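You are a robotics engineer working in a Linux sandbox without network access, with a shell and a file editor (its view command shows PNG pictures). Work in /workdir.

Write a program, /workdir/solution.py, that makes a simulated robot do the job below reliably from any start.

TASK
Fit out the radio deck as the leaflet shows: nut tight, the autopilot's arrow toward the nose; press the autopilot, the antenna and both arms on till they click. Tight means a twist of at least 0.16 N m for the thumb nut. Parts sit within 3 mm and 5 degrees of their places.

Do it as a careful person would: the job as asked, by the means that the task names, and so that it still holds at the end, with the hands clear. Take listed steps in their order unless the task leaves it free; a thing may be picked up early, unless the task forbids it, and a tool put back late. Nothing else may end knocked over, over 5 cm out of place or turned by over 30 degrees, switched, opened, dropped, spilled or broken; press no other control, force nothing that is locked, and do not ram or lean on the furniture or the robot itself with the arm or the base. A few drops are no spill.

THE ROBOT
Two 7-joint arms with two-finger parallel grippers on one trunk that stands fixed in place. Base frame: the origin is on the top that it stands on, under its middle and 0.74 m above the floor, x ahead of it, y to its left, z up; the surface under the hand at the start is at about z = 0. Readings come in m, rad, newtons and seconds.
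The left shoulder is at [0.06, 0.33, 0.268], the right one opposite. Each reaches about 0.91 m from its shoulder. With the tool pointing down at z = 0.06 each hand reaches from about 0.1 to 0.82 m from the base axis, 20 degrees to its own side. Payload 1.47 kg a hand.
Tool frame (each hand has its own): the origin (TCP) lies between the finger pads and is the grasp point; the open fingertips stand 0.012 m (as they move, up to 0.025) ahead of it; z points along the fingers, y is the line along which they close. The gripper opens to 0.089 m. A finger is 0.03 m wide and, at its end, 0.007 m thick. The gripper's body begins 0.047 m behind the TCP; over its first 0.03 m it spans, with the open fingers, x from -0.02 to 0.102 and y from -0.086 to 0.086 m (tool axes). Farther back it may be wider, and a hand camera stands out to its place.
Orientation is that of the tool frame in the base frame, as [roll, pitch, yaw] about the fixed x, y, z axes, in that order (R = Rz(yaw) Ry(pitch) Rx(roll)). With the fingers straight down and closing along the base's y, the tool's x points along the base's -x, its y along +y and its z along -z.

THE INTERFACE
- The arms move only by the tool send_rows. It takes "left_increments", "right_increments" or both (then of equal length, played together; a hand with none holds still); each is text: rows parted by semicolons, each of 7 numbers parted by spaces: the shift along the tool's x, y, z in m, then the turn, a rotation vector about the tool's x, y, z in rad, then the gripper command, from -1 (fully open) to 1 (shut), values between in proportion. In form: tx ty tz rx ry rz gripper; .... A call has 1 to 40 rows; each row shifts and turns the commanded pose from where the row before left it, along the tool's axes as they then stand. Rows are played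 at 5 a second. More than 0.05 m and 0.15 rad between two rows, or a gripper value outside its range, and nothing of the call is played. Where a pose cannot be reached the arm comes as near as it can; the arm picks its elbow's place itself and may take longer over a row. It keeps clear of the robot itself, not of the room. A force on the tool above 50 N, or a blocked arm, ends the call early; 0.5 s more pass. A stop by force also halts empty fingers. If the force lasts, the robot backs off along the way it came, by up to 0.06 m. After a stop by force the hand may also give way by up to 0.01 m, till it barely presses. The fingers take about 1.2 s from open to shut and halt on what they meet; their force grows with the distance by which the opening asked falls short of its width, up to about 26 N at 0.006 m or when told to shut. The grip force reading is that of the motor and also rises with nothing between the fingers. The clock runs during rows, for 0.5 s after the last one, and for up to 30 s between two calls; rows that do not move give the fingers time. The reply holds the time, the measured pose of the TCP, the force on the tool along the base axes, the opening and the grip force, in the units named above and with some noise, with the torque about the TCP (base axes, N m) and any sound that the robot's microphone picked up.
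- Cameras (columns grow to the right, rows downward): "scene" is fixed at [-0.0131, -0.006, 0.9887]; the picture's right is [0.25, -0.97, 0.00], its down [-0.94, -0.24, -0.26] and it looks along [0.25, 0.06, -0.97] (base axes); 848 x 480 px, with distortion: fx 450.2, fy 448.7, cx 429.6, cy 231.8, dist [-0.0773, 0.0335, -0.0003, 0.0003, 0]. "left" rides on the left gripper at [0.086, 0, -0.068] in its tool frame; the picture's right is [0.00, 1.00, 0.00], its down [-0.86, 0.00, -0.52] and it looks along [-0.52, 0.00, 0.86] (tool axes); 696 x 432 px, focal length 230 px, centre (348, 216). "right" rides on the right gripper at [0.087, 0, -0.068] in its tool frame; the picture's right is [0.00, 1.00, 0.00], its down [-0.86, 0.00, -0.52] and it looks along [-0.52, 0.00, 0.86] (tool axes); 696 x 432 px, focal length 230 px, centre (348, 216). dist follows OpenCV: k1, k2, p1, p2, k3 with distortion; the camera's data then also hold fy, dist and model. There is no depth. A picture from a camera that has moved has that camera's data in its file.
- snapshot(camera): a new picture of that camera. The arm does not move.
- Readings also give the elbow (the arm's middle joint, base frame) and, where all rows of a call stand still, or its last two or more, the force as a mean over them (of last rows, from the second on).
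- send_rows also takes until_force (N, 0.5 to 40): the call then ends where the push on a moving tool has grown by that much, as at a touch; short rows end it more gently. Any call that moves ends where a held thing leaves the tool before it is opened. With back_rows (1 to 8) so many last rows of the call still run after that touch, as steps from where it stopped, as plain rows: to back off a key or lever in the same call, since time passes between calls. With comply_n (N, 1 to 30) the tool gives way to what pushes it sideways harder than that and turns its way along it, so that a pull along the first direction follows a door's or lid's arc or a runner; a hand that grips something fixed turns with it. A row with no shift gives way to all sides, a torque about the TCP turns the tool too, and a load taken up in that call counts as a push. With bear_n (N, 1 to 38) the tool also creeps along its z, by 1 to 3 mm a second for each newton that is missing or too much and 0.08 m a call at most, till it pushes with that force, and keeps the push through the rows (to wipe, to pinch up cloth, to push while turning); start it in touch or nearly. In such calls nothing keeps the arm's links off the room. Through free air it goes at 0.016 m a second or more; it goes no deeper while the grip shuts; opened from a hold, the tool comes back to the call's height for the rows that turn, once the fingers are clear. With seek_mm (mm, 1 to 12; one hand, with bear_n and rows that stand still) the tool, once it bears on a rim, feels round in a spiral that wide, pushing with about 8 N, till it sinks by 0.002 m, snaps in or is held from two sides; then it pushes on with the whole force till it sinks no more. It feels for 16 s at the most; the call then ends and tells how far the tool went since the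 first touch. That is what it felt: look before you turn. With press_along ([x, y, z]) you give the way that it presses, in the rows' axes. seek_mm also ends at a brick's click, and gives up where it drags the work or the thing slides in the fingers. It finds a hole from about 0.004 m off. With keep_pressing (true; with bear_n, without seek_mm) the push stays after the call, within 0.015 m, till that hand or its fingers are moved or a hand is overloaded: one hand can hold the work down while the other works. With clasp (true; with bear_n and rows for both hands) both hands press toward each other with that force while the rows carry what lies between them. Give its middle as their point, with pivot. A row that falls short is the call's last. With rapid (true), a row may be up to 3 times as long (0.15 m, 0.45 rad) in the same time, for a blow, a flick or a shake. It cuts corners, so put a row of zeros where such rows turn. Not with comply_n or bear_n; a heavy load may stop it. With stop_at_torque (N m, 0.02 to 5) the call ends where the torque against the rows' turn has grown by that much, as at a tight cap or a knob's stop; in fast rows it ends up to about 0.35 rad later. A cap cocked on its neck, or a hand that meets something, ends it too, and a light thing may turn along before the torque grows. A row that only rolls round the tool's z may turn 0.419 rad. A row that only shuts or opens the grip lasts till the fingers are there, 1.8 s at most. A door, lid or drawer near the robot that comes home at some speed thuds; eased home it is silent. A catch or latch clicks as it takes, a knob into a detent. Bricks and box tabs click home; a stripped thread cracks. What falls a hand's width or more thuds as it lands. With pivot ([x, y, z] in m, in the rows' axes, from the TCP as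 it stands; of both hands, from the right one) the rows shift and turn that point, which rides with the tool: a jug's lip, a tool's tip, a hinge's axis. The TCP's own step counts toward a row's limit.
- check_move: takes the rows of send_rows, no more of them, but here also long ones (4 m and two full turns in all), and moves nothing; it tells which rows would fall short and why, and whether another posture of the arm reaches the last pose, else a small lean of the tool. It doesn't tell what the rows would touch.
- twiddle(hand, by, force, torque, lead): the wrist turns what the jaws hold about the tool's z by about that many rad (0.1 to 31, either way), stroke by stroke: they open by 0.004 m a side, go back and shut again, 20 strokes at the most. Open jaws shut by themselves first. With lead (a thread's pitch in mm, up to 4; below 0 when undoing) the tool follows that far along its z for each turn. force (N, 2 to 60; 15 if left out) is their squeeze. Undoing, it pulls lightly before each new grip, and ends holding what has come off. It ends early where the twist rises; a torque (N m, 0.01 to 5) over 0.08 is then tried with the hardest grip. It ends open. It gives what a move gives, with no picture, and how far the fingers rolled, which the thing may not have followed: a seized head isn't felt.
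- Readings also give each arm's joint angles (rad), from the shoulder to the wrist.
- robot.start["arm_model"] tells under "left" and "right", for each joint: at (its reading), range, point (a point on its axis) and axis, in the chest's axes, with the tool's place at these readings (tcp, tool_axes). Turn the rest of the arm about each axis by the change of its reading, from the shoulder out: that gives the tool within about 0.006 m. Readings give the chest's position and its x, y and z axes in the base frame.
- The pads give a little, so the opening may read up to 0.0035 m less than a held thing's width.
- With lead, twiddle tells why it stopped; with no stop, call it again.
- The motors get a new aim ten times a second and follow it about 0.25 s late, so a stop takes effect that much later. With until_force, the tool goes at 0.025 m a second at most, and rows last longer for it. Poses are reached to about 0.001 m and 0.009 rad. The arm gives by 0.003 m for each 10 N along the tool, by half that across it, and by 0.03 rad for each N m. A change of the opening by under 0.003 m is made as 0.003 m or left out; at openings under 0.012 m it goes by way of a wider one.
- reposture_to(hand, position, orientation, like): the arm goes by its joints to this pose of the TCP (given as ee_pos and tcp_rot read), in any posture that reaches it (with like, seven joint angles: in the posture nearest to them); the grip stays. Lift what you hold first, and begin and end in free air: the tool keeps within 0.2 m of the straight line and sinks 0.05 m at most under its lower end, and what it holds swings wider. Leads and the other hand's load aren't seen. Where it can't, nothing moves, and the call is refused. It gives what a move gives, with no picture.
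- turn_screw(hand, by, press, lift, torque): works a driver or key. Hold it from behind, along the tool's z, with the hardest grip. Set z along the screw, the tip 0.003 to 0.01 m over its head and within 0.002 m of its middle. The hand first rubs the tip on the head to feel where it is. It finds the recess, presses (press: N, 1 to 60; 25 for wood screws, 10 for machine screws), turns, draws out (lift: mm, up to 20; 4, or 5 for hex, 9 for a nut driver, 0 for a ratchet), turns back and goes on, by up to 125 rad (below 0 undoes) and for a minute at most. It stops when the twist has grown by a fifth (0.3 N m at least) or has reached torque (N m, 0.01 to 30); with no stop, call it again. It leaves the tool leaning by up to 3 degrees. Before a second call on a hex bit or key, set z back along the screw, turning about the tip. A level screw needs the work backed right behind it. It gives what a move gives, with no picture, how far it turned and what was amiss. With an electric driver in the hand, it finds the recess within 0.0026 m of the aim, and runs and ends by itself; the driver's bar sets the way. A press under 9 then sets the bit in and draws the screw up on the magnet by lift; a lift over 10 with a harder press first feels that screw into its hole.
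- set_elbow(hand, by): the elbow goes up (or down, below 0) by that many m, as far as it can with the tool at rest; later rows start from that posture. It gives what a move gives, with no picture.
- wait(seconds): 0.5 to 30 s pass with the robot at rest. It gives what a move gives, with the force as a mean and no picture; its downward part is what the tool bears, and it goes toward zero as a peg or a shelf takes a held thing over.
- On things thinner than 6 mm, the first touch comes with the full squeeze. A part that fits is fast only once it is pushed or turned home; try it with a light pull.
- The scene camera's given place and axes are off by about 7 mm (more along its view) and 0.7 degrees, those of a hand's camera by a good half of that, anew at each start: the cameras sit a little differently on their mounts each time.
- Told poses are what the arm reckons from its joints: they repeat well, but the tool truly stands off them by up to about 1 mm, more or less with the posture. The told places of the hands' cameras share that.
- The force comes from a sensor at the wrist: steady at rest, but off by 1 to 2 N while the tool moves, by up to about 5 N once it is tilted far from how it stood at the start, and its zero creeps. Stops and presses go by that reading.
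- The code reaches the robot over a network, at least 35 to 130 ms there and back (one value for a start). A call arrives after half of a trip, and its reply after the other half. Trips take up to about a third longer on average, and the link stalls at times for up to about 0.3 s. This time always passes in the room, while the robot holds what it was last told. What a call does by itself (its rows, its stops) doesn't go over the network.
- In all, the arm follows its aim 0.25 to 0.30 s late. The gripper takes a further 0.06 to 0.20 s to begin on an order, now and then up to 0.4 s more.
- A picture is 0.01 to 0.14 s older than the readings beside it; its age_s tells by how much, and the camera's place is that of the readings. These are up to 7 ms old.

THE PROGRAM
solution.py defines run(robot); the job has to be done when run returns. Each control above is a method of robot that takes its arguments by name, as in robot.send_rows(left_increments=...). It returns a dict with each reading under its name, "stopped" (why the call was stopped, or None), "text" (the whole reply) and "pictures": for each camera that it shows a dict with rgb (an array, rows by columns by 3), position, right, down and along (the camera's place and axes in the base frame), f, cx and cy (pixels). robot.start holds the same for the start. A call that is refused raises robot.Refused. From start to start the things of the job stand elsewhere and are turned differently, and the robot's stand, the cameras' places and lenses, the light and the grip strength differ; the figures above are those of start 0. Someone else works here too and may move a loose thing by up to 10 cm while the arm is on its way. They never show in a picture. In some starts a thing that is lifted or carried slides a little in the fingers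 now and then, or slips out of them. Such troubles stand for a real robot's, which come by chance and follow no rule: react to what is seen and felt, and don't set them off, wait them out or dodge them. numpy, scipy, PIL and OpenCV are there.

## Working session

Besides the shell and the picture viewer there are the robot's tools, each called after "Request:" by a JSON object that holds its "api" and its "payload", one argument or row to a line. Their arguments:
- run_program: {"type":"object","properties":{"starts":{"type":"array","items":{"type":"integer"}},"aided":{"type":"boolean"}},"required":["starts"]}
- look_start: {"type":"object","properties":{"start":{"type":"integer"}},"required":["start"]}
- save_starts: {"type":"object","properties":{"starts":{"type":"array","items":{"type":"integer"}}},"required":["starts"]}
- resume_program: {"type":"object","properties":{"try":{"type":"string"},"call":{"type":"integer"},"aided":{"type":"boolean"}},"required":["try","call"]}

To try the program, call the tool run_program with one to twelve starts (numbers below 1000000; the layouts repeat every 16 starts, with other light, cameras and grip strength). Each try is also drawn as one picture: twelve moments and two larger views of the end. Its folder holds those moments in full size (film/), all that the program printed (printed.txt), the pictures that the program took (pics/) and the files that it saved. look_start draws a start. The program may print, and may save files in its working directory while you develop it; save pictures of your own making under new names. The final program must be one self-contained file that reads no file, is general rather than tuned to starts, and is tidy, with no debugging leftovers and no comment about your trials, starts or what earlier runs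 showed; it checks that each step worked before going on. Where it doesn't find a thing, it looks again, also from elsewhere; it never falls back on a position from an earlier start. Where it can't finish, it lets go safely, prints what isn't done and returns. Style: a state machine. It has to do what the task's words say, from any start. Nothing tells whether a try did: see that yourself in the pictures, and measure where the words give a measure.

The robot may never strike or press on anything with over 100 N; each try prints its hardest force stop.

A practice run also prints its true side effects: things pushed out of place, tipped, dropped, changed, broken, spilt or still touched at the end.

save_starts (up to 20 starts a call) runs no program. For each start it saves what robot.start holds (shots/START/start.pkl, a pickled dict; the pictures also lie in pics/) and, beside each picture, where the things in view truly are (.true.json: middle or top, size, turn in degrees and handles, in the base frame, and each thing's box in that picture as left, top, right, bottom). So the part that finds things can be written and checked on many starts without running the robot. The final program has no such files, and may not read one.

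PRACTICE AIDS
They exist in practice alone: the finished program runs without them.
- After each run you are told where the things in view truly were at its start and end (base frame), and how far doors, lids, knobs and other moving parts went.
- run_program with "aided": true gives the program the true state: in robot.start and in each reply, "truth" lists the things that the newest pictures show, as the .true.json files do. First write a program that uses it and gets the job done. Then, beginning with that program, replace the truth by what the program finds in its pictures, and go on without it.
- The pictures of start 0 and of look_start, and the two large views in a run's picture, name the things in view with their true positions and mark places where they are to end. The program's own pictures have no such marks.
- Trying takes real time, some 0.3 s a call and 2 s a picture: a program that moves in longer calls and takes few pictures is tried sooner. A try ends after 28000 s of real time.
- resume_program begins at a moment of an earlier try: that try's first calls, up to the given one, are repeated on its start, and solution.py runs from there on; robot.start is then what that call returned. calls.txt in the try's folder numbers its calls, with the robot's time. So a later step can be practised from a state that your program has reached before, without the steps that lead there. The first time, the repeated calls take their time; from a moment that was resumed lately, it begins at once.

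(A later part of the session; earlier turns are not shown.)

```bash
cd /workdir; cat src/g_find.py src/h_room.py
```

```text
# ---------------------------------------------------------------- finding things

# How far a pose may be off, in shifts and turns
LYING = (0.006, 0.006, 0.0004, 0.003, 0.003, 0.15)
HELD = (0.0005, 0.001, 0.001, 0.004, 0.004, 0.01)
SLID = (0.002, 0.001, 0.002, 0.02, 0.08, 0.05)
FIXED = (0.002, 0.002, 0.001, 0.002, 0.002, 0.005)
FREE = (0.003, 0.003, 0.003, 0.1, 0.1, 0.1)


class Sighting:
    """A pose of a thing, fitted to pictures, and how well they bear it out."""

    def __init__(self, kind, place, views, spread=LYING, reaches=(4, 2.5, 2), axes=None):
        about = pose(apply(place, kind.shape.middle), axes)

        def moved(x):
            return about @ twist(x) @ inverse(about) @ place

        def target(view):
            from_base = inverse(view.pose)
            return view, kind.shape, lambda x: from_base @ moved(x), lambda x: view.scene

        x, self.covariance, support = fit([target(view) for view in views], spread, reaches, 2 + 20 * kind.shape.radius)
        self.pose = moved(x)
        good, edges = support.sum(0)
        gain, self.pixels, whole = sum(view.weigh(kind.shape, self.pose) for view in views)
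        self.support, self.agreement = good / max(edges, 12), gain / max(self.pixels, 30)
        self.share = self.pixels / max(whole, 1)
        self.score = gain * self.support ** 1.5
        self.merit = self.support + min(self.agreement, 0.45) / 2
        self.sound = self.support > 0.6 and self.agreement > 0.15 and self.merit > 0.82


def grid(*lines):
    return np.stack(np.meshgrid(*lines, indexing='ij'), -1).reshape(-1, len(lines))


def flat_poses(rows):
    """Poses on the table for rows of x, y and yaw."""
    t = np.tile(np.eye(4), (len(rows), 1, 1))
    t[:, :2, 3] = rows[:, :2]
    t[:, 0, 0] = t[:, 1, 1] = np.cos(rows[:, 2])
    t[:, 1, 0] = np.sin(rows[:, 2])
    t[:, 0, 1] = -t[:, 1, 0]
    return t


def climb(kind, rest, row, steps, views):
    """Improves the x, y and yaw of a resting thing by the colours alone; returns the evidence and the pose."""
    for shrink in (0.5, 0.5, 0.25):
        rows = row + grid(*[(-1, 0, 1)] * 3) * steps * shrink
        scores = sum(view.rate(kind.skin, flat_poses(rows) @ rest) for view in views)
        row = rows[scores.argmax()]
    return scores.max(), flat_poses(row[None])[0] @ rest


def best_views(views, spot, radius, count=3):
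    """The pictures that show most of the surroundings of a spot."""
    ring = np.array(spot) + grid((-0.5, 0, 0.5), (-0.5, 0, 0.5), [0]) * radius
    worth = []
    for view in views:
        seen = apply(inverse(view.pose), ring)
        worth.append(view.behind(seen)[3].mean() ** 2 / (seen[4] ** 2).sum())
    return [views[k] for k in np.argsort(worth)[::-1][:count] if worth[k] > 0.15 * max(worth)]


def seeds(kind, views, zone, count):
    """Spots within the zone (lowest and highest x and y) where the pictures have much of the kind's unexplained colour."""
    xs, ys = (np.arange(low, high, 0.002) for low, high in np.transpose(zone))
    height = np.clip(apply(kind.stances[0], kind.anchor)[2], 0.01, 0.022)
    points, total, weight = grid(xs, ys, [height]), 0, 1e-6
    for view in views:
        seen = apply(inverse(view.pose), points)
        gain, in_sight = view.evidence(seen, kind.colour)
        nearness = in_sight / (seen ** 2).sum(1)
        total, weight = total + np.maximum(gain, 0) * nearness, weight + nearness
    blur = np.clip(kind.shape.radius / 3, 0.004, 0.012) / 0.002
    amount = ndimage.gaussian_filter((total / weight).reshape(len(xs), len(ys)), blur)
    peaks = np.flatnonzero((amount == ndimage.maximum_filter(amount, int(4 * blur))) & (amount > 0.04))
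    return points[peaks[np.argsort(-amount.ravel()[peaks])[:count]]]


def leaders(entries, count, share):
    """The best entries by their first item, as far as they reach that share of the best."""
    ranked = sorted(entries, key=lambda entry: -entry[0])
    return [entry for entry in ranked[:count] if entry[0] > max(share * ranked[0][0], 0)]


def search_at(kind, spot, views, levels=(0,)):
    """The best sighting of a thing of this kind that lies still near the spot, on any side and on any of the levels."""
    views = best_views(views, spot, kind.shape.radius)
    if not views:
        return None
    step = min(kind.shape.radius / 4, 0.012)
    steps, finalists = np.array([step, step, rad(15)]), []
    for level in levels:
        for rest in kind.stances:
            rest = shifted(rest, Z * level - apply(rest, kind.anchor) * (1, 1, 0))
            arc = 360 // len(kind.symmetries) if abs(rest[2, 2]) > 0.99 else 360
            rows = grid(*[np.arange(-2, 3)] * 2, np.arange(arc // 15)) * steps + (*spot[:2], 0)
            scores = sum(view.rate(kind.skin, flat_poses(rows) @ rest) for view in views)
            sectors = np.round((rows[:, 2] - rows[scores.argmax(), 2]) / rad(60)) % 6
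            for sector in np.unique(sectors):
                best = np.where(sectors == sector, scores, -np.inf).argmax()
                finalists.append((scores[best], rest, rows[best]))
    places = [climb(kind, rest, row, steps, views)[1] for _, rest, row in leaders(finalists, 12, 0.6)]
    finalists = [(sum(view.weigh(kind.shape, place)[0] for view in views), place) for place in places]
    sightings = [Sighting(kind, place, views) for _, place in leaders(finalists, 7, 0.7)]
    return max(sightings, key=lambda sighting: sighting.score, default=None)


def search(kind, views, zone, count=5, levels=(0,)):
    """The best sound sighting of a thing of this kind within the zone."""
    sightings = []
    for spot in seeds(kind, views, zone, count):
        sightings.append(search_at(kind, spot, views, levels))
        if sightings[-1] and sightings[-1].merit > 1.05:
            break
    for s in sightings: s and note(kind.name, 'at', s.pose[:3, 3], f'up {s.pose[2, 2]:.2f} score {s.score:.0f} agree {s.agreement:.2f} support {s.support:.2f} px {s.pixels:.0f} share {s.share:.2f}')  #dev
    return max((s for s in sightings if s and s.sound), key=lambda s: s.merit, default=None)


def find_standing(kind, views, xs, ys, yaws):
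    """The best pose of a large upright thing among these places and turns, with the evidence for it."""
    rows = grid(xs, ys, yaws)
    scores = sum(np.concatenate([view.rate(kind.skin, flat_poses(piece)) for piece in np.array_split(rows, 20)])
                 for view in views)
    steps = np.array([line[1] - line[0] for line in (xs, ys, yaws)])
    return climb(kind, np.eye(4), rows[scores.argmax()], steps, views)


def calibrate(arm, views, deck, others, doubt):
    """Finds how the hand's camera sits on its mount, from pictures of the deck; returns the deck's pose as it sees it."""
    def target(view):
        def from_base(x):
            return inverse(view.told @ twist(x[:6]))

        def scene(x):
            return [(view.gripper, from_base(x) @ view.tool)] + [(t.shape, from_base(x) @ t.pose) for t in others]

        return view, deck.shape, lambda x: from_base(x) @ deck.pose @ flat_pose(*x[6:]), scene

    x, _, support = fit([target(view) for view in views], [0.004] * 3 + [0.01] * 3 + doubt, (12, 8, 5, 3, 2, 2))
    note('calibrated', arm.name, x * 1000, support.T)  #dev
    if support[:, 0].sum() < max(0.7 * support[:, 1].sum(), 200):
        raise Trouble(f'the {arm.name} camera does not see the deck well')
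    arm.mount_error, arm.calibrated = twist(x[:6]), True
    return deck.pose @ flat_pose(*x[6:])
def note(*a): pass  #dev
def mm(v): return np.round(np.asarray(v) * 1000, 1)  #dev
def diff(a, b, c=(0, 0, 0)): return f'{mm(apply(b, c) - apply(a, c))} {np.degrees(turn_vector(b[:3, :3] @ a[:3, :3].T)).round(1)}'  #dev
def tell(s): return f'sup {s.support:.2f} agr {s.agreement:.2f} px {s.pixels:.0f} share {s.share:.2f} sd {mm(np.sqrt(np.diag(s.covariance))[:3])}'  #dev
# ---------------------------------------------------------------- the room

SIDE_WALL, BACK_WALL = -0.76, 0.383  # from the deck
CELL, LEVELS = 0.005, np.arange(0, 0.051, 0.01)


def hand_boxes(narrow, wide):
    """Boxes in the tool's frame round the gripper at all openings between two; y counts to both sides."""
    near, far, tip = narrow * 500, wide * 500, fingertip(narrow) * 1000
    return np.array([[(-16.7, near - 0.3, -44), (16.7, far + 8, tip)], [(-9.5, near, -44), (9.5, far + 14.5, tip - 7.2)],
                     [(-19, near, -80), (19, far + 45, tip - 37)], [(-30, -1, -140), (30, 64, -44)],
                     [(0, -1, -110), (108, 34, -44)], [(0, -1, -110), (120, 30, -68)]]) / 1000


def headroom(boxes, tools, points, table=True, run_up=0.1):
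    """How far each tool pose, come along its z from the run-up, can go on before a box meets a point or the table."""
    room = np.full(len(tools), 1.0)
    for first in range(0, len(tools) if len(points) else 0, 200):
        piece = tools[first:first + 200]
        local = piece[:, :3, :3].transpose(0, 2, 1).astype(np.float32) @ (points.T - piece[:, :3, 3:]).astype(np.float32)
        x, y, z = local[:, 0], np.abs(local[:, 1]), local[:, 2]
        for low, high in boxes.astype(np.float32):
            under = (x > low[0]) & (x < high[0]) & (y > low[1]) & (y < high[1]) & (z > low[2] - run_up)
            room[first:first + 200] = np.minimum(room[first:first + 200], np.where(under, z, 1).min(1) - high[2])
    if table:
        corners = np.array([(x, s * high[1], high[2]) for low, high in boxes for x in (low[0], high[0]) for s in (-1, 1)])
        heights = (tools[:, 2, :3] @ corners.T).min(1) + tools[:, 2, 3] - 0.001
        room = np.minimum(room, heights / np.maximum(-tools[:, 2, 2], 0.1))
    return room


def thinned(points, spacing):
    return points[np.unique(np.round(points / spacing).astype(int) @ (1, 2000, 4000000), return_index=True)[1]]


class Room:
    """The things on the table, where it has been seen bare, and how the arms get about among them."""

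    def __init__(self, arms):
        self.stand = Thing(Kind('stand', stand_shape([arm.shoulder for arm in arms]), UNKNOWN), np.eye(4))
        self.deck, self.boards = Thing(DECK), []
        self.loose = [Thing(kind) for kind in LOOSE]
        self.cells = grid(np.arange(0, 0.7, CELL), np.arange(-0.45, 0.95, CELL), LEVELS).reshape(140, -1, len(LEVELS), 3)
        self.seen, self.free = np.zeros((2, *self.cells.shape[:3]), bool)
        self.bench = np.zeros(self.cells.shape[:2], bool)
        self.clutter, self.failures = np.zeros((0, 3)), []

    def things(self, *without):
        return [t for t in (self.stand, self.deck, *self.boards, *self.loose) if t.pose is not None and t not in without]

    def covered(self, *without):
        """For each cell of the table, its distance from the nearest known thing."""
        empty = np.ones(self.cells.shape[:2], bool)
        for thing in self.things(*without):
            index = np.round((apply(thing.pose, thing.shape.cloud) - self.cells[0, 0, 0])[:, :2] / CELL).astype(int)
            empty[tuple(np.clip(index, 0, np.array(empty.shape) - 1).T)] = False
        return ndimage.distance_transform_edt(empty) * CELL

    def chart(self, views):
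        """Notes where these pictures show the bare table; what none of them sees through is clutter."""
        for view in views:
            row, column, backdrop, in_sight = view.behind(apply(inverse(view.pose), self.cells))
            in_sight &= backdrop == TABLE
            bench, brown = (in_sight & (view.likeness[colour, row, column] > 0.7) for colour in (TABLE, BROWN))
            self.seen |= in_sight
            self.free |= bench | brown
            self.bench |= bench[..., 0]
        solid = np.logical_and.accumulate(~self.free, 2) & (self.seen[..., 0] & (self.covered() > 0.02))[..., None]
        solid = ndimage.binary_opening(solid, np.ones((2, 2, 1)))
        self.clutter = self.cells[solid & ~ndimage.binary_erosion(solid)]

    def obstacles(self, spot, radius, *without):
        """Points on all that stands round the spot: dense near it, sparse farther off."""
        points = np.vstack([self.clutter] + [apply(t.pose, t.shape.cloud) for t in self.things(*without)])
        distance = np.linalg.norm(points - spot, axis=1)
        return np.vstack([points[distance < radius], thinned(points[(distance >= radius) & (distance < radius + 0.19)], 0.014)])

    def leeway(self, arm, joints):
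        """By how much more than they must the arm's links keep off the table, the walls, the leaflets and the stand."""
        links = arm.links(joints)
        gaps = [links[:, :-1, 2] - 0.09]
        if self.deck.pose is not None:
            x, y = self.deck.pose[:2, 3]
            gaps += [links[..., 1] - (y + SIDE_WALL + 0.07), x + BACK_WALL - 0.065 - links[..., 0]]
        for board in self.boards:
            points = apply(inverse(board.pose), links[:, :-1]).reshape(-1, 3)
            gaps.append(board.shape.gap(points).reshape(len(links), -1) - 0.075)
        posts = [(arm.shoulder, links[:, 10:-1], 0.1), (arm.shoulder * (1, -1, 1.1), links[:, :-1], 0.135), (Z, links[:, :-1], 0.085)]
        for top, points, need in posts:
            gaps.append(np.linalg.norm(np.maximum(points - top, (-9, -9, 0)), axis=2) - need)
        return np.hstack(gaps).min(1)

    def strain(self, arm, tools):
        """What speaks against each tool pose for the arm: endless where it is out of reach."""
        if not len(tools):
            return np.zeros(0)
        joints, good = arm.solve(tools)
        leeway = self.leeway(arm, joints)
        cost = (0.25 * (joints[:, 6] / 2.85) ** 4 + 0.3 * (joints[:, 4] / 1.9) ** 2 + np.maximum(1.1 - joints[:, 3], 0)
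                + 20 * np.maximum(0.025 - leeway, 0))
        return np.where(good & (leeway > 0), cost, np.inf)

    def way_is_clear(self, arm, stops):
        """Whether the arm and its load get by the joints from one posture to the next without coming near anything."""
        joints = np.vstack([np.linspace(start, end, int(np.abs(end - start).max() / 0.04) + 2)[1:]
                            for start, end in zip(stops, stops[1:])])
        if self.leeway(arm, joints).min() < min(self.leeway(arm, stops[0][None])[0], 0) - 0.006:
            return False
        tools, berth = arm.forward(joints)[0], np.array([-1, 1])[:, None] * 0.006
        points = np.vstack([self.clutter] + [apply(t.pose, t.shape.cloud) for t in self.things(self.stand)])
        points = thinned(points[points[:, 2] > tools[:, 2, 3].min() - 0.13], 0.006)
        boxes = hand_boxes(0.011, arm.opening) * ((1, 0, 1), (1, 1, 1))
        clear = headroom(boxes + berth, tools, points, run_up=0) > 0
        if arm.load:
            corners, places = arm.load.shape.corners, tools @ arm.in_hand
            clear &= headroom((corners.min(0), corners.max(0)) + berth[None], places, points, table=False, run_up=0) > 0
            clear &= (places[:, 2, :3] @ corners.T).min(1) + places[:, 2, 3] > 0.006
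        return clear.all()

    def routes(self, arm, target):
        """Lists of stops on the way to the target, the lowest and shortest first."""
        yield [target]
        start = arm.tool
        (start_joints, end_joints), _ = arm.solve([start, target])
        halfway = arm.forward((start_joints + end_joints)[None] / 2)[0][0]
        middle, top = (start[:3, 3] + target[:3, 3]) / 2, max(start[2, 3], target[2, 3])
        for rise in (0.015, 0.04, 0.09, 0.16, 0.26):
            up = [shifted(end, Z * (top + rise - end[2, 3])) for end in (start, target)]
            for x in (middle[0], 0.33):
                via = pose((x, middle[1], top + rise), halfway[:3, :3])
                yield [via, target]
                yield [up[0], via, up[1], target]

    def try_travel(self, arm, target):
        """Takes the tool to the target through free air, if there is a way."""
        refusals = 0
        for route in self.routes(arm, target):
            joints, good = arm.solve(route)
            if refusals < 4 and good.all() and self.way_is_clear(arm, [arm.joints, *joints]):
                for stop, angles in zip(route, joints):
                    before = arm.tool, arm.joints
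                    if not arm.reposture(stop, angles):
                        break
                else:
                    return True
                if arm.stopped:
                    arm.reposture(*before)
                    return False
                refusals += 1
        return False

    def travel(self, arm, target):
        if not self.try_travel(arm, target):
            raise Trouble(f'the {arm.name} arm finds no free way')

    def free_spots(self, thing):
        """Places on the bare bench with room for the thing and the fingers, and how much room is to spare."""
        clearance = np.minimum(self.covered(thing), ndimage.distance_transform_edt(ndimage.binary_closing(
            self.bench | (self.covered() < 0.01), iterations=2)) * CELL)[::4, ::4] - thing.shape.radius
        roomy = clearance > 0.012
        return self.cells[::4, ::4, 0][roomy], clearance[roomy]
```

```bash
cd /workdir; cat src/i_plan.py src/j_eyes.py
```

```text
# ---------------------------------------------------------------- choosing grips and places

DEPTHS = np.arange(-0.024, 0.0165, 0.001)
SHIFTS = np.array([0, 3, -3, 6, -6, 11, -11, 19, -19, 30, -30]) / 1000
WIDE_JAWS, SNUG_JAWS = ((0.006, 0), (0.0025, 0.8)), ((0.003, 0), (0.0018, 0.3))  # room beside each finger, its cost
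REGRIP, STEEPEST = 6.0, rad(62)


@functools.cache
class Grips:
    """The lines along which the jaws can come onto a kind of thing, and the cost of a hold at each depth on them."""

    def __init__(self, kind):
        tools, widths, costs = [], [], []
        for number, (axis, middle, size) in enumerate(kind.pinches):
            across, u, v = np.roll(np.eye(3), -axis, 0)
            flat = middle + grid(*[[0] if k == axis else np.linspace(-0.5, 0.5, 17) for k in range(3)]) * size
            width, tip = size[axis], fingertip(size[axis])
            lines = []
            for angle, side in grid(rad(np.arange(0, 360, 15)), (1, -1)):
                z = np.cos(angle) * u + np.sin(angle) * v
                x = np.cross(side * across, z)
                lines += [pose(middle + x * shift - z * tip, np.c_[x, side * across, z])
                          for shift in SHIFTS if abs(shift) < np.abs(x) @ size / 2 + 0.006]
            lines = np.array(lines)
            local = (flat - lines[:, None, :3, 3]) @ lines[:, :3, :3]
            bite = (tip + DEPTHS[:, None] - local[:, None, :, 2]) * (np.abs(local[:, None, :, 0]) < 0.0145)
            touching = (bite > 0.0005) & (bite < 0.032)
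            count = np.maximum(touching.sum(2), 0.1)
            lever = touching @ (flat - middle) / count[..., None]
            off_centre = (touching @ local[:, :, :1])[..., 0] / count
            cost = (np.log(count.max() / count) + ((lever / (0.011, 0.011, 0.04)) ** 2).sum(2) + (off_centre / 0.012) ** 2
                    + 8 * DEPTHS + 0.8 * number)
            limit = headroom(hand_boxes(width + 0.003, width + 0.003), lines, kind.shape.cloud, table=False)
            costs.append(np.where((bite.max(2) > 0.0035) & (DEPTHS <= limit[:, None]), cost, np.inf))
            tools.append(lines)
            widths.append(np.full(len(lines), width))
        self.tools, self.widths, self.costs = (np.concatenate(column) for column in (tools, widths, costs))


class Access:
    """What it costs to have the jaws on a thing in one pose, for each line and depth; without an arm, on a bare table."""

    def __init__(self, room, thing, place, jaws, arm=None, steepest=STEEPEST):
        grips = Grips(thing.kind)
        places = place @ thing.kind.symmetries
        tools = places[:, None] @ grips.tools
        tilt = np.arccos(np.clip(-tools[..., 2, 2], -1, 1))
        cost = np.where(tilt < steepest, (tilt / rad(38)) ** 2 + 0.6 * tilt + 6 * np.abs(tools[..., 2, 1]), np.inf)
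        cost[np.abs(tools[..., 2, 1]) > 0.3] = np.inf
        points = np.zeros((0, 3))
        if arm:
            points = room.obstacles(apply(place, thing.shape.middle), thing.shape.radius + 0.04, thing)
            for poses in (tools, backed_off(tools)):
                cost[np.isfinite(cost)] += room.strain(arm, poses[np.isfinite(cost)])
            for failed_arm, failed in room.failures:
                alike = np.abs((tools - failed)[..., :3, :] * (1, 1, 1, 10)).max((2, 3)) < 0.3
                cost += 3 * alike * (failed_arm is arm)
        self.options, tables = [], []
        for spare, price in jaws:
            limit = np.full(cost.shape, -1.0)
            for width in np.unique(grips.widths):
                chosen = np.isfinite(cost) & (grips.widths == width)
                limit[chosen] = headroom(hand_boxes(width, width + 2 * spare), tools[chosen], points) - 0.0006
            self.options += [(copy, spare) for copy in places]
            tables.append(np.where(DEPTHS <= limit[..., None], cost[..., None] + price, np.inf))
        self.tables = np.concatenate(tables)
        self.costs = self.tables.min(0)

    def best(self, line, depth):
        """The thing's pose, among those that look the same, and the room beside each finger."""
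        return self.options[self.tables[:, line, depth].argmin()]


class Move:
    """One carry: the grip in the thing's frame, the way out from where it lies, and where it goes."""

    def __init__(self, arm, grip, width, source, spare):
        self.arm, self.grip, self.width, self.source, self.spare = arm, grip, width, source, spare
        self.way_out, self.target, self.release, self.final = np.zeros(3), None, 0.0, False

    @property
    def tool(self):
        return self.source @ self.grip


class Planner:
    """Plans the next carry of a thing toward its seat, by way of the table if it has to be turned over or fetched."""

    def __init__(self, room, arms, thing, step):
        self.room, self.arms, self.thing, self.grips = room, arms, thing, Grips(thing.kind)
        self.seat = Access(room, thing, room.deck.pose @ step.seat, SNUG_JAWS, arms[0], step.steepest)
        if step.fastening == 'screw':
            self.seat.costs[np.abs(self.grips.tools[:, :2, 3]).max(1) > 0.001] = np.inf
        self.rests = [Access(room, thing, rest, WIDE_JAWS[:1]) for rest in thing.kind.rests]
        self.left_to_do = np.full(len(self.rests), np.inf)
        for _ in range(4):
            self.by_table = np.array([rest.costs + REGRIP + cost for rest, cost in zip(self.rests, self.left_to_do)])
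            onward = np.minimum(self.by_table.min(0), self.seat.costs)
            self.left_to_do = np.array([(rest.costs + self.grips.costs + onward).min() for rest in self.rests])

    def totals(self, arm, place):
        """The arm's access to the thing at that place, and the cost of the whole way to the seat for each hold."""
        access = Access(self.room, self.thing, place, WIDE_JAWS, arm)
        onward = np.minimum(self.by_table.min(0), self.seat.costs) if arm is self.arms[0] else self.by_table.min(0) + 1
        return access, access.costs + self.grips.costs + onward

    def next_move(self):
        candidates = []
        for arm in self.arms:
            if not candidates or min(entry[0] for entry in candidates) > REGRIP:
                access, totals = self.totals(arm, self.thing.pose)
                candidates += [(totals[line].min(), arm, access, line, totals[line].argmin())
                               for line in np.argsort(totals.min(1))[:30] if np.isfinite(totals[line].min())]
        for cost, arm, access, line, depth in sorted(candidates, key=lambda entry: entry[0]):
            move = Move(arm, along(self.grips.tools[line], DEPTHS[depth]), self.grips.widths[line], *access.best(line, depth))
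            move.final = arm is self.arms[0] and self.seat.costs[line, depth] <= self.by_table[:, line, depth].min()
            move.cost = cost  #dev
            if move.final:
                move.target, move.release = self.seat.best(line, depth)
            else:
                number = self.by_table[:, line, depth].argmin()
                rest, move.release = self.rests[number].best(line, depth)
            if self.find_way_out(move) and (move.final or self.find_stopover(move, rest, self.left_to_do[number])):
                return move
        raise Trouble(f'no hand can take the {self.thing.kind.name} where it lies')

    def find_way_out(self, move):
        """Lets the thing rise straight if it can, else after the shortest step aside."""
        shape, boxes = self.thing.shape, hand_boxes(move.width, move.width)
        points = self.room.obstacles(self.thing.middle, shape.radius + 0.06, self.thing)
        local = apply(inverse(move.source), points)
        others = local[(np.linalg.norm(local - shape.middle, axis=1) < shape.radius + 0.06) & (shape.gap(local) > 0.001)]
        steps = grid((0.008, 0.016, 0.026, 0.038, 0.052), rad(np.arange(0, 360, 22.5)))
        for length, heading in [(0, 0), *steps]:
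            aside = np.array([length * np.cos(heading), length * np.sin(heading), 0.002 * bool(length)])
            path = [aside * share for share in np.linspace(0, 1, int(length / 0.004) + 1)]
            path += [aside + Z * height for height in np.arange(0.005, 0.05, 0.005)]
            margins = [0.0005] * (len(path) - 9) + [0.003 if length else 0.0005] * 9
            if any(len(others) and shape.gap(others - shift @ move.source[:3, :3]).min() < margin
                   for shift, margin in zip(path[::-1], margins[::-1])):
                continue
            tools = np.array([shifted(move.tool, shift) for shift in [*path, aside + Z * CARRY_HEIGHT]])
            if (headroom(boxes, tools, points) > -0.001).all() and np.isfinite(self.room.strain(move.arm, tools)).all():
                move.way_out = aside
                return True
        return False

    def fits_seat(self, move):
        """Whether the fingers, as they now hold the thing, keep clear of all else when it is in its seat."""
        tool = move.target @ inverse(move.arm.in_hand)
        points = self.room.obstacles(move.target[:3, 3], self.thing.shape.radius + 0.04, self.thing)
        boxes = hand_boxes(move.width, move.width + 2 * SNUG_JAWS[-1][0])
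        return headroom(boxes, tool[None], points)[0] > -0.001 and np.isfinite(self.room.strain(move.arm, tool[None])[0])

    def put_aside(self, move):
        """Turns a carry into one that ends on the table, with the thing as it now lies in the hand."""
        move.grip, move.final, move.release = inverse(move.arm.in_hand), False, WIDE_JAWS[0][0]
        choices = []
        for rest, cost in zip(self.thing.kind.rests, self.left_to_do):
            places = rest @ self.thing.kind.symmetries
            tools = places @ move.grip
            lack = np.maximum(-headroom(hand_boxes(move.width, move.width), tools, []), 0)
            choices += [(cost + 6 * (1 + tool[2, 2]) + 3000 * short, place, cost)
                        for tool, short, place in zip(tools, lack, places) if tool[2, 2] < -0.4]
        ranked = sorted(choices, key=lambda entry: entry[0])
        return any(self.find_stopover(move, place, cost) for _, place, cost in ranked[:4])

    def find_stopover(self, move, rest, left_to_do):
        """Chooses a free place on the table from which the thing is well taken up again."""
        room, thing, main = self.room, self.thing, self.arms[0]
        rest = shifted(rest, -apply(rest, thing.shape.middle) * (1, 1, 0))
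        spots, clearance = room.free_spots(thing)
        reach = np.linalg.norm((spots - main.shoulder)[:, :2], axis=1)
        costs = (30 * np.maximum(0.05 - clearance, 0) + 12 * np.maximum(np.abs(reach - 0.38) - 0.1, 0)
                 + np.linalg.norm(spots - move.source[:3, 3], axis=1))
        costs += room.strain(move.arm, np.array([tool_pose(spot + Z * 0.03, np.arctan2(*(spot - move.arm.shoulder)[1::-1]))
                                                 for spot in spots])).clip(0, 3)
        choices = []
        for _ in range(min(8, len(spots))):
            best = costs.argmin()
            places = flat_poses(grid(*spots[best, :2, None], rad(np.arange(0, 360, 20)))) @ rest
            tools, points = places @ move.grip, room.obstacles(spots[best], thing.shape.radius + 0.04, thing)
            strain = sum(room.strain(move.arm, t) for t in (tools, backed_off(tools), shifted(tools, Z * CARRY_HEIGHT)))
            strain[headroom(hand_boxes(move.width, move.width + 2 * move.release + 0.006), tools, points) < -0.001] = np.inf
            choices += [(costs[best] + cost / 3, place) for cost, place in zip(strain, places) if np.isfinite(cost)]
            costs[np.linalg.norm(spots - spots[best], axis=1) < 0.05] = np.inf
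        tried = []
        for cost, place in sorted(choices, key=lambda entry: entry[0]):
            if len(tried) < 10 and all(np.abs((place - other)[:3] * (1, 1, 1, 8)).max() > 0.7 for _, other in tried):
                onward = self.totals(main, place)[1].min()
                tried.append((cost + onward, place))
                if onward < left_to_do + 1.2:
                    break
        cost, move.target = min(tried, key=lambda entry: entry[0], default=(np.inf, None))
        return np.isfinite(cost)
# ---------------------------------------------------------------- looking about

class Scout:
    """Takes pictures with the hands' cameras and keeps the room's things up to date."""

    def __init__(self, room):
        self.room = room

    def look(self, arm, *without):
        view = arm.look()
        view.expect(self.room.things(*without))
        return view

    def looks(self, arm, poses):
        """Pictures from those of the poses that the arm gets to."""
        views = []
        for place in poses:
            if self.room.try_travel(arm, place):
                views.append(self.look(arm))
        if not views:
            raise Trouble(f'the {arm.name} hand gets to no place to look from')
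        return views

    def circuit(self, arm, spot, height=0.16):
        """Poses over the spot, or as near to it as the arm can be, with the hand turned three ways."""
        offset = (spot - arm.shoulder)[:2]
        home = arm.shoulder[:2] + 0.3 * unit(unit(offset) + (0.5, 0))
        points = self.room.obstacles(spot, 0.1, self.room.stand)
        poses = []
        for heading in rad([-100, 0, 100]):
            places = np.linspace(spot[:2], home, 15)
            tools = np.array([tool_pose((*p, height), np.arctan2(*(p - arm.shoulder[:2])[::-1]) + heading) for p in places])
            good = (self.room.strain(arm, tools) < 0.6) & (headroom(hand_boxes(0, FULL_OPENING + 0.03), tools, points) > 0.04)
            poses += list(tools[good][:1])
        return poses

    def overview(self):
        deck = self.room.deck.pose
        return ([tool_pose(apply(deck, (0.03, y, 0.23)), 0) for y in (-0.14, 0.09, 0.32)]
                + [tool_pose(apply(deck, (0.08, y, 0.26)), 0, rad(31)) for y in (0.28, -0.06)])

    def bench(self):
        x, y = self.room.deck.pose[:2, 3]
        return np.array([(0.03, y - 0.33), (x + 0.25, y + 0.46)])

    def show(self, views, *without):
        for view in views:
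            view.expect(self.room.things(*without))

    def find_deck(self, views):
        evidence, place = find_standing(DECK, views, np.arange(0.2, 0.5, 0.015), np.arange(-0.2, 0.6, 0.015),
                                        rad(np.arange(-24, 25, 6)))
        if evidence > 2000:
            self.room.deck.pose = place
        return evidence > 2000

    def find_boards(self, views):
        room = self.room
        room.boards = []
        x, y = room.deck.pose[:2, 3]
        for _ in range(3):
            self.show(views)
            evidence, place = find_standing(BOARD, views, x + np.arange(0.11, 0.27, 0.015), y + np.arange(-0.7, 0.9, 0.03),
                                            rad([-3, 0, 3]))
            place = Sighting(BOARD, place, views, (0.01, 0.02, 0.0004, 0.003, 0.003, 0.05), (12, 8, 5, 3)).pose
            note('board', round(evidence), place[:2, 3])  #dev
            if evidence > 1500:
                room.boards.append(Thing(BOARD, place))

    def find(self, thing, views, zone, **options):
        self.show(views)
        sighting = search(thing.kind, views, zone, **options)
        if sighting:
            thing.pose, thing.near = sighting.pose, None
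        return sighting

    def review(self, views, things):
        """Lets the pictures correct the things' poses; those that are gone are lost. Tells whether all is as it was."""
        same = True
        for thing in things:
            self.show(views, thing)
            sighting = Sighting(thing.kind, thing.pose, views)
            shift = apart(thing.pose, sighting.pose)[0] - 2 * np.sqrt(sighting.covariance[:2, :2].trace())
            if sighting.pixels > 100 and sighting.agreement < 0.05 and sighting.support < 0.55:
                note('gone', thing.kind.name, thing.middle, tell(sighting))  #dev
                thing.lose(thing.middle)
                same = False
            elif sighting.sound and sighting.share > 0.6 and shift > 0.002:
                note('moved', thing.kind.name, diff(thing.pose, sighting.pose), tell(sighting))  #dev
                thing.pose, same = sighting.pose, False
        return same

    def follow(self, thing, place, view):
        """Sights a thing anew from close by; tells whether it still lies about there."""
        sighting = Sighting(thing.kind, place, [view])
        note('hover', diff(place, sighting.pose), tell(sighting))  #dev
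        if sighting.support < 0.85:
            other = search_at(thing.kind, apply(place, thing.kind.anchor), [view])
            other and note('  other', diff(place, other.pose), tell(other))  #dev
            if other and other.sound and other.merit > sighting.merit + 0.08:
                sighting = other
        thing.pose = sighting.pose
        if sighting.support < 0.55 or sighting.agreement < 0.08:
            thing.lose(thing.middle)
        return thing.pose is not None

    def in_hand(self, arm, view):
        """Sights the held thing, which may have sunk and turned between the fingers; tells whether it is still fit to go in."""
        kind, tool = arm.load.kind, view.tool
        expected, pinch = tool @ arm.in_hand, along(tool, fingertip(arm.opening) - 0.006)

        def sight(place, spread):
            return Sighting(kind, place, [view], spread, axes=tool[:3, :3])

        best = first = sight(expected, SLID)
        if first.support < 0.75:
            rows = grid(np.arange(-6, 7, 2) / 1000, np.arange(-2, 13, 2) / 1000, rad(np.arange(-40, 41, 5)))
            places = np.array([shifted(pinch @ twist([x, 0, 0, 0, angle, 0]), -Z * drop) for x, drop, angle in rows])
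            places = places @ inverse(pinch) @ expected
            scores, others = view.rate(kind.skin, places), [sight(shifted(expected, -Z * drop), SLID) for drop in (0.003, 0.006)]
            for _ in range(7):
                k = scores.argmax()
                others.append(sight(places[k], SLID))
                scores[np.abs((rows - rows[k]) / (0.003, 0.003, 0.13)).max(1) < 1] = -np.inf
            other = max(others, key=lambda s: s.support - 0.4 * apart(s.pose, expected)[1])
            best = other if other.support > first.support + 0.18 else first
        turned = apart(best.pose, expected)[1]
        note('  loose', diff(arm.in_hand, inverse(tool) @ best.pose, kind.shape.middle), tell(best), f'sd turn {np.degrees(np.sqrt(best.covariance[4, 4])):.1f}', '' if best is first else f'first {first.support:.2f}')  #dev
        if turned < max(rad(2.5), 2.5 * np.sqrt(best.covariance[4, 4])):
            best = sight(shifted(expected, apply(best.pose - expected, kind.shape.middle)), HELD)
        if best.support < 0.5:
            return True
        # The picture tells little of the distance along its ray: take the one that is likeliest for a thing that sinks.
        slide = apply(best.pose @ inverse(expected), pinch[:3, 3]) - pinch[:3, 3]
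        ray, weights = unit(apply(expected, kind.shape.middle) - view.pose[:3, 3]), np.array([1, 1, 0.2])
        place = shifted(best.pose, -ray * (weights * ray @ slide) / (weights * ray @ ray))
        note('in hand', diff(arm.in_hand, inverse(tool) @ place, kind.shape.middle), f'sup {best.support:.2f}')  #dev
        arm.in_hand = inverse(tool) @ place
        return turned < rad(12)

    def fitted(self, thing, seat, views):
        """Whether the pictures show the thing in its seat; where they show it out of it, its pose is set right."""
        self.show(views, thing)
        sighting = Sighting(thing.kind, seat, views, FREE)
        shift, angle = apart(seat, sighting.pose, thing.shape.middle)
        note('fitted', thing.kind.name, diff(seat, sighting.pose, thing.shape.middle), tell(sighting))  #dev
        thing.fixed = sighting.support > 0.6 and shift < 0.0027 and angle < rad(4.5)
        thing.pose = seat if thing.fixed else sighting.pose
        if sighting.support <= 0.6:
            thing.lose(thing.middle)
        return thing.fixed
```

```bash
cd /workdir; cat src/k_job.py
```

```text
# ---------------------------------------------------------------- the job

class Step:
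    """A part's seat on the deck (mm, degrees), and how the part is made fast there.

    mouth is the height over the seat at which the part may first touch, entered that below which it has found its way in.
    """

    def __init__(self, name, kind, seat, mouth, entered, fastening=None, steepest=32):
        x, y, z, yaw = seat
        self.name, self.kind, self.fastening = name, kind, fastening
        self.seat = flat_pose(x / 1000, y / 1000, rad(yaw), (DECK_TOP + z) / 1000)
        self.mouth, self.entered, self.steepest = mouth / 1000, entered / 1000, rad(steepest)


STEPS = [Step('front servo', SERVO, (0, SLOTS[0], -26.2, 0), 26.2, 2),
         Step('rear servo', SERVO, (0, SLOTS[1], -26.2, 0), 26.2, 2),
         Step('clamp bar', BAR, (STUD_X, 0, 4.1, 90), 20.3, 2),
         Step('thumb nut', NUT, (STUD_X, 0, 16.9, 0), 13.5, 11.6, 'screw', 8),
         Step('front servo arm', SERVO_ARM, (SPLINE_X, SLOTS[0], 12.1, 90), 6.5, 2.5, 'click'),
         Step('rear servo arm', SERVO_ARM, (SPLINE_X, SLOTS[1], 12.1, 90), 6.5, 2.5, 'click'),
         Step('battery', BATTERY, (0, BATTERY_Y, 0, 0), 8.2, 2),
         Step('autopilot', AUTOPILOT, (0, AUTOPILOT_Y, 1.4, 0), 4.8, 3, 'click'),
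         Step('antenna', ANTENNA, (0, SOCKET_Y, 2.3, 0), 18.1, 4, 'click', 50)]
NUT_TORQUE, NUT_PITCH = 0.22, 1.5  # N m, mm
SETBACKS, CARRIES = 7, 14  # allowed for each step


class Job:
    """The state machine: each state does its piece of work and returns the next state."""

    def __init__(self, robot):
        self.arms = self.left, self.right = Arm(robot, 'left'), Arm(robot, 'right')
        self.room = Room(self.arms)
        self.scout = Scout(self.room)
        self.seated = {}
        self.arm, self.step, self.thing, self.move, self.planner = self.left, None, None, None, None
        self.setbacks = self.carries = self.attempts = 0

    def run(self):
        state = self.clear_view
        while state:
            note('STATE', getattr(state, '__name__', 'survey'))  #dev
            try:
                state = state()
            except Trouble as trouble:
                print(f'{self.step.name if self.step else "looking about"}: {trouble}')
                note('TROUBLE', trouble)  #dev
                self.setbacks += 1
                state = self.recover if self.setbacks <= SETBACKS else self.give_up
        undone = [step.name for step in STEPS if step not in self.seated]
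        print('Not done: ' + ', '.join(undone) if undone else 'The radio deck is fitted out.')

    # ---- helpers

    def parking(self, arm):
        if arm is self.left:
            return tool_pose((0.1, 0.72, 0.33), rad(85))
        deck_y = np.inf if self.room.deck.pose is None else self.room.deck.pose[1, 3]
        return tool_pose((0.3, min(-0.33, deck_y - 0.55), 0.4), 0)

    def use(self, arm):
        """Gets the other arm out of the way."""
        if arm is not self.arm:
            self.room.travel(self.arm, self.parking(self.arm))
        self.arm = arm

    def deck_middle(self):
        return apply(self.room.deck.pose, DECK.shape.middle)

    def lift(self, shift=(0, 0, 0)):
        """Takes the load straight up to the height for carrying, after a step aside."""
        arm = self.arm
        aside = shifted(arm.aim, shift)
        rise = CARRY_HEIGHT - apply(aside @ arm.in_hand, arm.load.shape.corners)[:, 2].min()
        if (np.any(shift) and not arm.line(aside, step=0.006)) or not arm.line(shifted(aside, Z * max(rise, 0.01))):
            raise Trouble('the hand could not lift it')

    def placing(self):
        """The tool's pose that brings the held part to the move's target."""
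        return self.move.target @ inverse(self.arm.in_hand)

    def above_target(self):
        return (self.arm.tool - self.placing())[2, 3]

    def release(self):
        """Opens the jaws just enough and draws them off the part."""
        arm, move = self.arm, self.move
        self.thing.pose, arm.load = move.target, None
        arm.grip(move.width + 2 * move.release)
        arm.back_off()

    # ---- states: getting to know the room

    def clear_view(self):
        for arm in self.arms[::-1]:
            arm.line(shifted(arm.aim, Z * max(0.01, 0.34 - arm.aim[2, 3])), step=0.04)
        self.room.travel(self.right, self.parking(self.right))
        return self.find_deck

    def find_deck(self):
        for y in (0.22, 0.45, 0.0):
            views = self.scout.looks(self.left, [tool_pose((0.33, y, 0.32), 0, rad(31))])
            if self.scout.find_deck(views):
                self.scout.find_boards(views)
                return functools.partial(self.survey, views)
        raise Trouble('the deck is not to be seen')

    def survey(self, first_views):
        room, scout = self.room, self.scout
        room.travel(self.right, self.parking(self.right))
        views = scout.looks(self.left, scout.circuit(self.left, self.deck_middle()) + scout.overview())
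        room.deck.pose = calibrate(self.left, views[:6], room.deck, [], [0.01, 0.01, 0.03])
        views += first_views
        scout.find_boards(views[-3:])
        for thing in room.loose:
            scout.find(thing, views, scout.bench())
        scout.show(views)
        room.chart(views)
        return self.choose

    def locate(self):
        """Looks for lost things, first round the places where they were and then over the whole bench."""
        room, scout = self.room, self.scout
        self.arm.grip(FULL_OPENING)
        for thing in room.loose:
            if thing.pose is None and thing.near is not None:
                views = scout.looks(self.arm, scout.circuit(self.arm, thing.near))
                scout.review(views, [t for t in room.things() if not t.fixed])
                for lost in room.loose:
                    if lost.pose is None and lost.near is not None:
                        scout.find(lost, views, lost.near[:2] + [[-0.15], [0.15]])
        if any(t.pose is None and (t.near is not None or t is self.thing) for t in room.loose):
            self.use(self.left)
            self.arm.grip(FULL_OPENING)
            views = scout.looks(self.left, scout.overview())
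            scout.review(views, [t for t in room.things() if not t.fixed])
            for thing in room.loose:
                if thing.pose is None:
                    scout.find(thing, views, scout.bench(), count=8)
        if self.thing.pose is None:
            raise Trouble('the part is not to be seen')
        for thing in room.loose:
            thing.near = None
        return self.plan

    # ---- states: bringing a part

    def choose(self):
        self.step = next((step for step in STEPS if step not in self.seated), None)
        if not self.step:
            return self.finish
        note('==== STEP', self.step.name)  #dev
        self.setbacks = self.carries = 0
        self.thing = min((t for t in self.room.loose if t.kind is self.step.kind and not t.fixed), key=lambda t: t.pose is None)
        return self.plan

    def plan(self):
        if self.thing.pose is None or any(t.pose is None and t.near is not None for t in self.room.loose):
            return self.locate
        self.carries += 1
        if self.carries > CARRIES:
            return self.give_up
        self.planner = Planner(self.room, self.arms, self.thing, self.step)
        self.move = self.planner.next_move()
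        m = self.move; note('move', m.arm.name, round(m.cost, 1), 'final' if m.final else m.target[:3, 3], 'tip', mm(apply(m.grip, (0, 0, fingertip(m.width)))), 'z', m.grip[:3, 2], m.width, m.spare, m.release, m.way_out)  #dev
        return self.approach

    def approach(self):
        """Brings the open jaws round the part, making sure on the way that it and its neighbours are still there."""
        move, thing, room, scout = self.move, self.thing, self.room, self.scout
        self.use(move.arm)
        arm = self.arm
        if not arm.calibrated:
            views = scout.looks(arm, scout.circuit(arm, self.deck_middle()))
            calibrate(arm, views, room.deck, room.things(room.deck), [0.001, 0.001, 0.003])
        planned = move.source
        if not room.try_travel(arm, backed_off(move.tool)):
            self.fail_grip('the hand does not get over it')
        arm.grip(move.width + 2 * move.spare)
        nearest = apply(inverse(move.grip), thing.shape.corners)[:, 2].min()
        short = max(fingertip(move.width) - nearest, 0) + 0.014
        for leg in ((max(DRAW, short + 0.004), short), (short - 0.003, 0)):
            view = scout.look(arm, thing)
            if not scout.follow(thing, move.source, view):
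                raise Trouble('the part is not where it was')
            move.source = thing.pose
            neighbours = [t for t in room.things(thing) if not t.fixed and np.linalg.norm(t.middle - thing.middle) < 0.17]
            shift, angle = apart(planned, move.source, thing.shape.middle)
            if not scout.review([view], neighbours) or shift > 0.004 or angle > rad(7):
                return self.withdraw
            if not arm.line(*(along(move.tool, -distance) for distance in leg), step=0.012, until_force=6):
                thing.lose(thing.middle)
                self.fail_grip('the hand met something on its way down')
        return self.grasp

    def fail_grip(self, why):
        self.room.failures.append((self.arm, self.move.tool))
        raise Trouble(why)

    def grasp(self):
        move, thing, arm = self.move, self.thing, self.arm
        arm.grip(0)
        if not -0.0035 < arm.opening - move.width < 0.002:
            thing.lose(thing.middle)
            arm.grip(move.width + 2 * move.spare)
            raise Trouble('the jaws did not shut on the part')
        arm.load, arm.grasped, thing.pose, self.attempts = thing, arm.opening, None, 0
        arm.in_hand = inverse(arm.tool) @ move.source
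        arm.in_hand[1, 3] = inverse(move.grip)[1, 3]
        self.lift(move.way_out)
        return self.carry

    def carry(self):
        move = self.move
        rise = max(CARRY_HEIGHT - apply(move.target, self.thing.shape.corners)[:, 2].min(), 0.03)
        self.room.travel(self.arm, shifted(self.placing(), Z * rise))
        return self.align if move.final else self.set_down

    def set_down(self):
        arm = self.arm
        self.scout.in_hand(arm, self.scout.look(arm))
        if arm.line(shifted(self.placing(), Z * 0.014), until_force=6):
            arm.line(shifted(self.placing(), -Z * 0.008), step=0.002, until_force=2.5)
        note('set down height', mm(self.above_target()))  #dev
        if self.above_target() > 0.012:
            raise Trouble('something is in the way where it was to be put down')
        self.release()
        return self.plan

    # ---- states: fitting a part

    def align(self):
        """Brings the part over its seat, as one picture shows the two, and then does so again from nearer."""
        move, room, arm, scout = self.move, self.room, self.arm, self.scout
        seat = inverse(room.deck.pose) @ move.target
        self.attempts += 1
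        for clearance in (0.006, 0.003):
            view = scout.look(arm, room.deck)
            view.add(self.thing.shape, view.tool @ arm.in_hand)
            deck = Sighting(DECK, room.deck.pose, [view], FIXED)
            note('deck', diff(room.deck.pose, deck.pose, seat[:3, 3]), tell(deck))  #dev
            if deck.support > 0.6:
                move.target = deck.pose @ seat
            scout.show([view])
            if not scout.in_hand(arm, view):
                return self.put_aside
            crooked = angle_between(self.placing()[:3, 2], -Z) > rad(4) or np.hypot(*arm.in_hand[:2, 3]) > 0.0025
            if not self.planner.fits_seat(move) or (self.step.fastening == 'screw' and crooked):
                return self.put_aside
            if not arm.line(shifted(self.placing(), Z * (self.step.mouth + clearance)), until_force=6):
                raise Trouble('something is in the way over its seat')
        return self.insert

    def insert(self):
        """Lowers the part till it touches, lets it slide in over a chamfer, and feels for the way in from a rim."""
        step, arm = self.step, self.arm
        arm.clicked = False
        arm.line(shifted(self.placing(), -Z * 0.002), step=0.003, until_force=5)
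        note('height', mm((arm.tool - self.placing())[:3, 3]))  #dev
        if self.above_target() > step.entered:
            arm.bear_down(8, 14, comply_n=1.5)
            note('slide height', mm((arm.tool - self.placing())[:3, 3]))  #dev
        if self.above_target() > step.entered:
            arm.bear_down(10, 2, seek_mm=4)
            note('seek height', mm((arm.tool - self.placing())[:3, 3]))  #dev
            arm.bear_down(8, 8, comply_n=1.5)
            note('slide height', mm((arm.tool - self.placing())[:3, 3]))  #dev
        if self.above_target() > step.entered:
            raise Trouble('it does not go into its seat')
        return {'click': self.press, 'screw': self.screw}.get(step.fastening, self.let_go)

    def press_home(self):
        """Pushes harder and harder, giving way to the sides, till there is a click."""
        for force in (10, 22, 32, 37):
            if not self.arm.clicked:
                self.arm.bear_down(force, 8, comply_n=2)
                note('press height', mm((self.arm.tool - self.placing())[:3, 3]))  #dev

    def press(self):
        self.press_home()
        self.release()
        return self.inspect if self.arm.clicked else self.press_from_above

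    def press_from_above(self):
        """Presses the part that lies loose in its seat home with the shut fingertips."""
        arm, thing = self.arm, self.thing
        top = apply(thing.pose, Z * thing.shape.corners[:, 2].max()) + Z * fingertip(0)
        tools = np.array([tool_pose(top, heading) for heading in rad(np.arange(0, 360, 30))])
        points = self.room.obstacles(top, 0.06, thing)
        tools = tools[headroom(hand_boxes(0, 0), tools, points) > 0.002]
        tool = min(tools, key=lambda t: self.room.strain(arm, t[None])[0], default=None)
        if tool is None:
            raise Trouble('it did not click, and there is no room to press on it')
        self.room.travel(arm, backed_off(tool))
        arm.grip(0)
        arm.line(along(tool, -0.01), until_force=5)
        arm.line(along(tool, 0.003), step=0.002, until_force=3)
        self.press_home()
        arm.back_off()
        if not arm.clicked:
            raise Trouble('it does not click')
        return self.inspect

    def screw(self):
        arm, move = self.arm, self.move
        self.thing.pose = move.target
        for _ in range(6):
            tight = arm.screw_on(25, NUT_TORQUE, NUT_PITCH)
            note('twiddle height', mm((arm.tool - self.placing())[:3, 3]))  #dev
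            if tight:
                return self.let_go
        raise Trouble('it does not get tight')

    def let_go(self):
        self.release()
        return self.inspect

    def inspect(self):
        """Makes sure that the part sits in its place: from where the hand is, and in doubt from three sides."""
        arm, thing, scout, seat = self.arm, self.thing, self.scout, self.move.target
        if not scout.fitted(thing, seat, [scout.look(arm)]):
            arm.grip(FULL_OPENING)
            if not scout.fitted(thing, seat, scout.looks(arm, scout.circuit(arm, seat[:3, 3]))):
                raise Trouble('it does not sit in its place')
        self.seated[self.step] = thing
        return self.choose

    def finish(self):
        """Looks the whole deck over once more; a part that has left its place is fitted again."""
        self.use(self.left)
        self.arm.grip(FULL_OPENING)
        views = self.scout.looks(self.arm, self.scout.circuit(self.arm, self.deck_middle(), 0.18))
        for step, thing in list(self.seated.items()):
            if not self.scout.fitted(thing, thing.pose, views):
                del self.seated[step]
        return self.choose if len(self.seated) < len(STEPS) else None

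    # ---- states: setbacks

    def withdraw(self):
        if self.arm.aim[2, 3] < HOVER_HEIGHT - 0.005:
            self.arm.back_off()
        return self.plan if self.step else self.choose

    def put_aside(self):
        """Has the held part laid on the table, to be taken anew."""
        self.lift()
        if not self.planner.put_aside(self.move):
            raise Trouble('there is no place to put it down')
        return self.carry

    def recover(self):
        arm = self.arm
        if not self.left.calibrated:
            return self.clear_view
        if arm.has_lost_load():
            arm.load.lose(apply(arm.tool @ arm.in_hand, arm.load.shape.middle) * (1, 1, 0))
            arm.load = None
        if not arm.load:
            return self.withdraw
        if self.move.final and self.attempts == 1:
            self.lift()
            return self.carry
        return self.put_aside

    def give_up(self):
        """Lowers what is held till it stands on something, lets go of it and takes the hand away."""
        arm = self.arm
        with contextlib.suppress(Trouble):
            if arm.load:
                self.put_aside()()
        held, arm.load = arm.load and not arm.has_lost_load(), None
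        with contextlib.suppress(Trouble):
            if held:
                arm.line(shifted(arm.aim, -Z * arm.aim[2, 3]), step=0.006, until_force=3)
            arm.grip(min(arm.opening + 0.008, FULL_OPENING))
            arm.back_off()


def run(robot):
    Job(robot).run()
```

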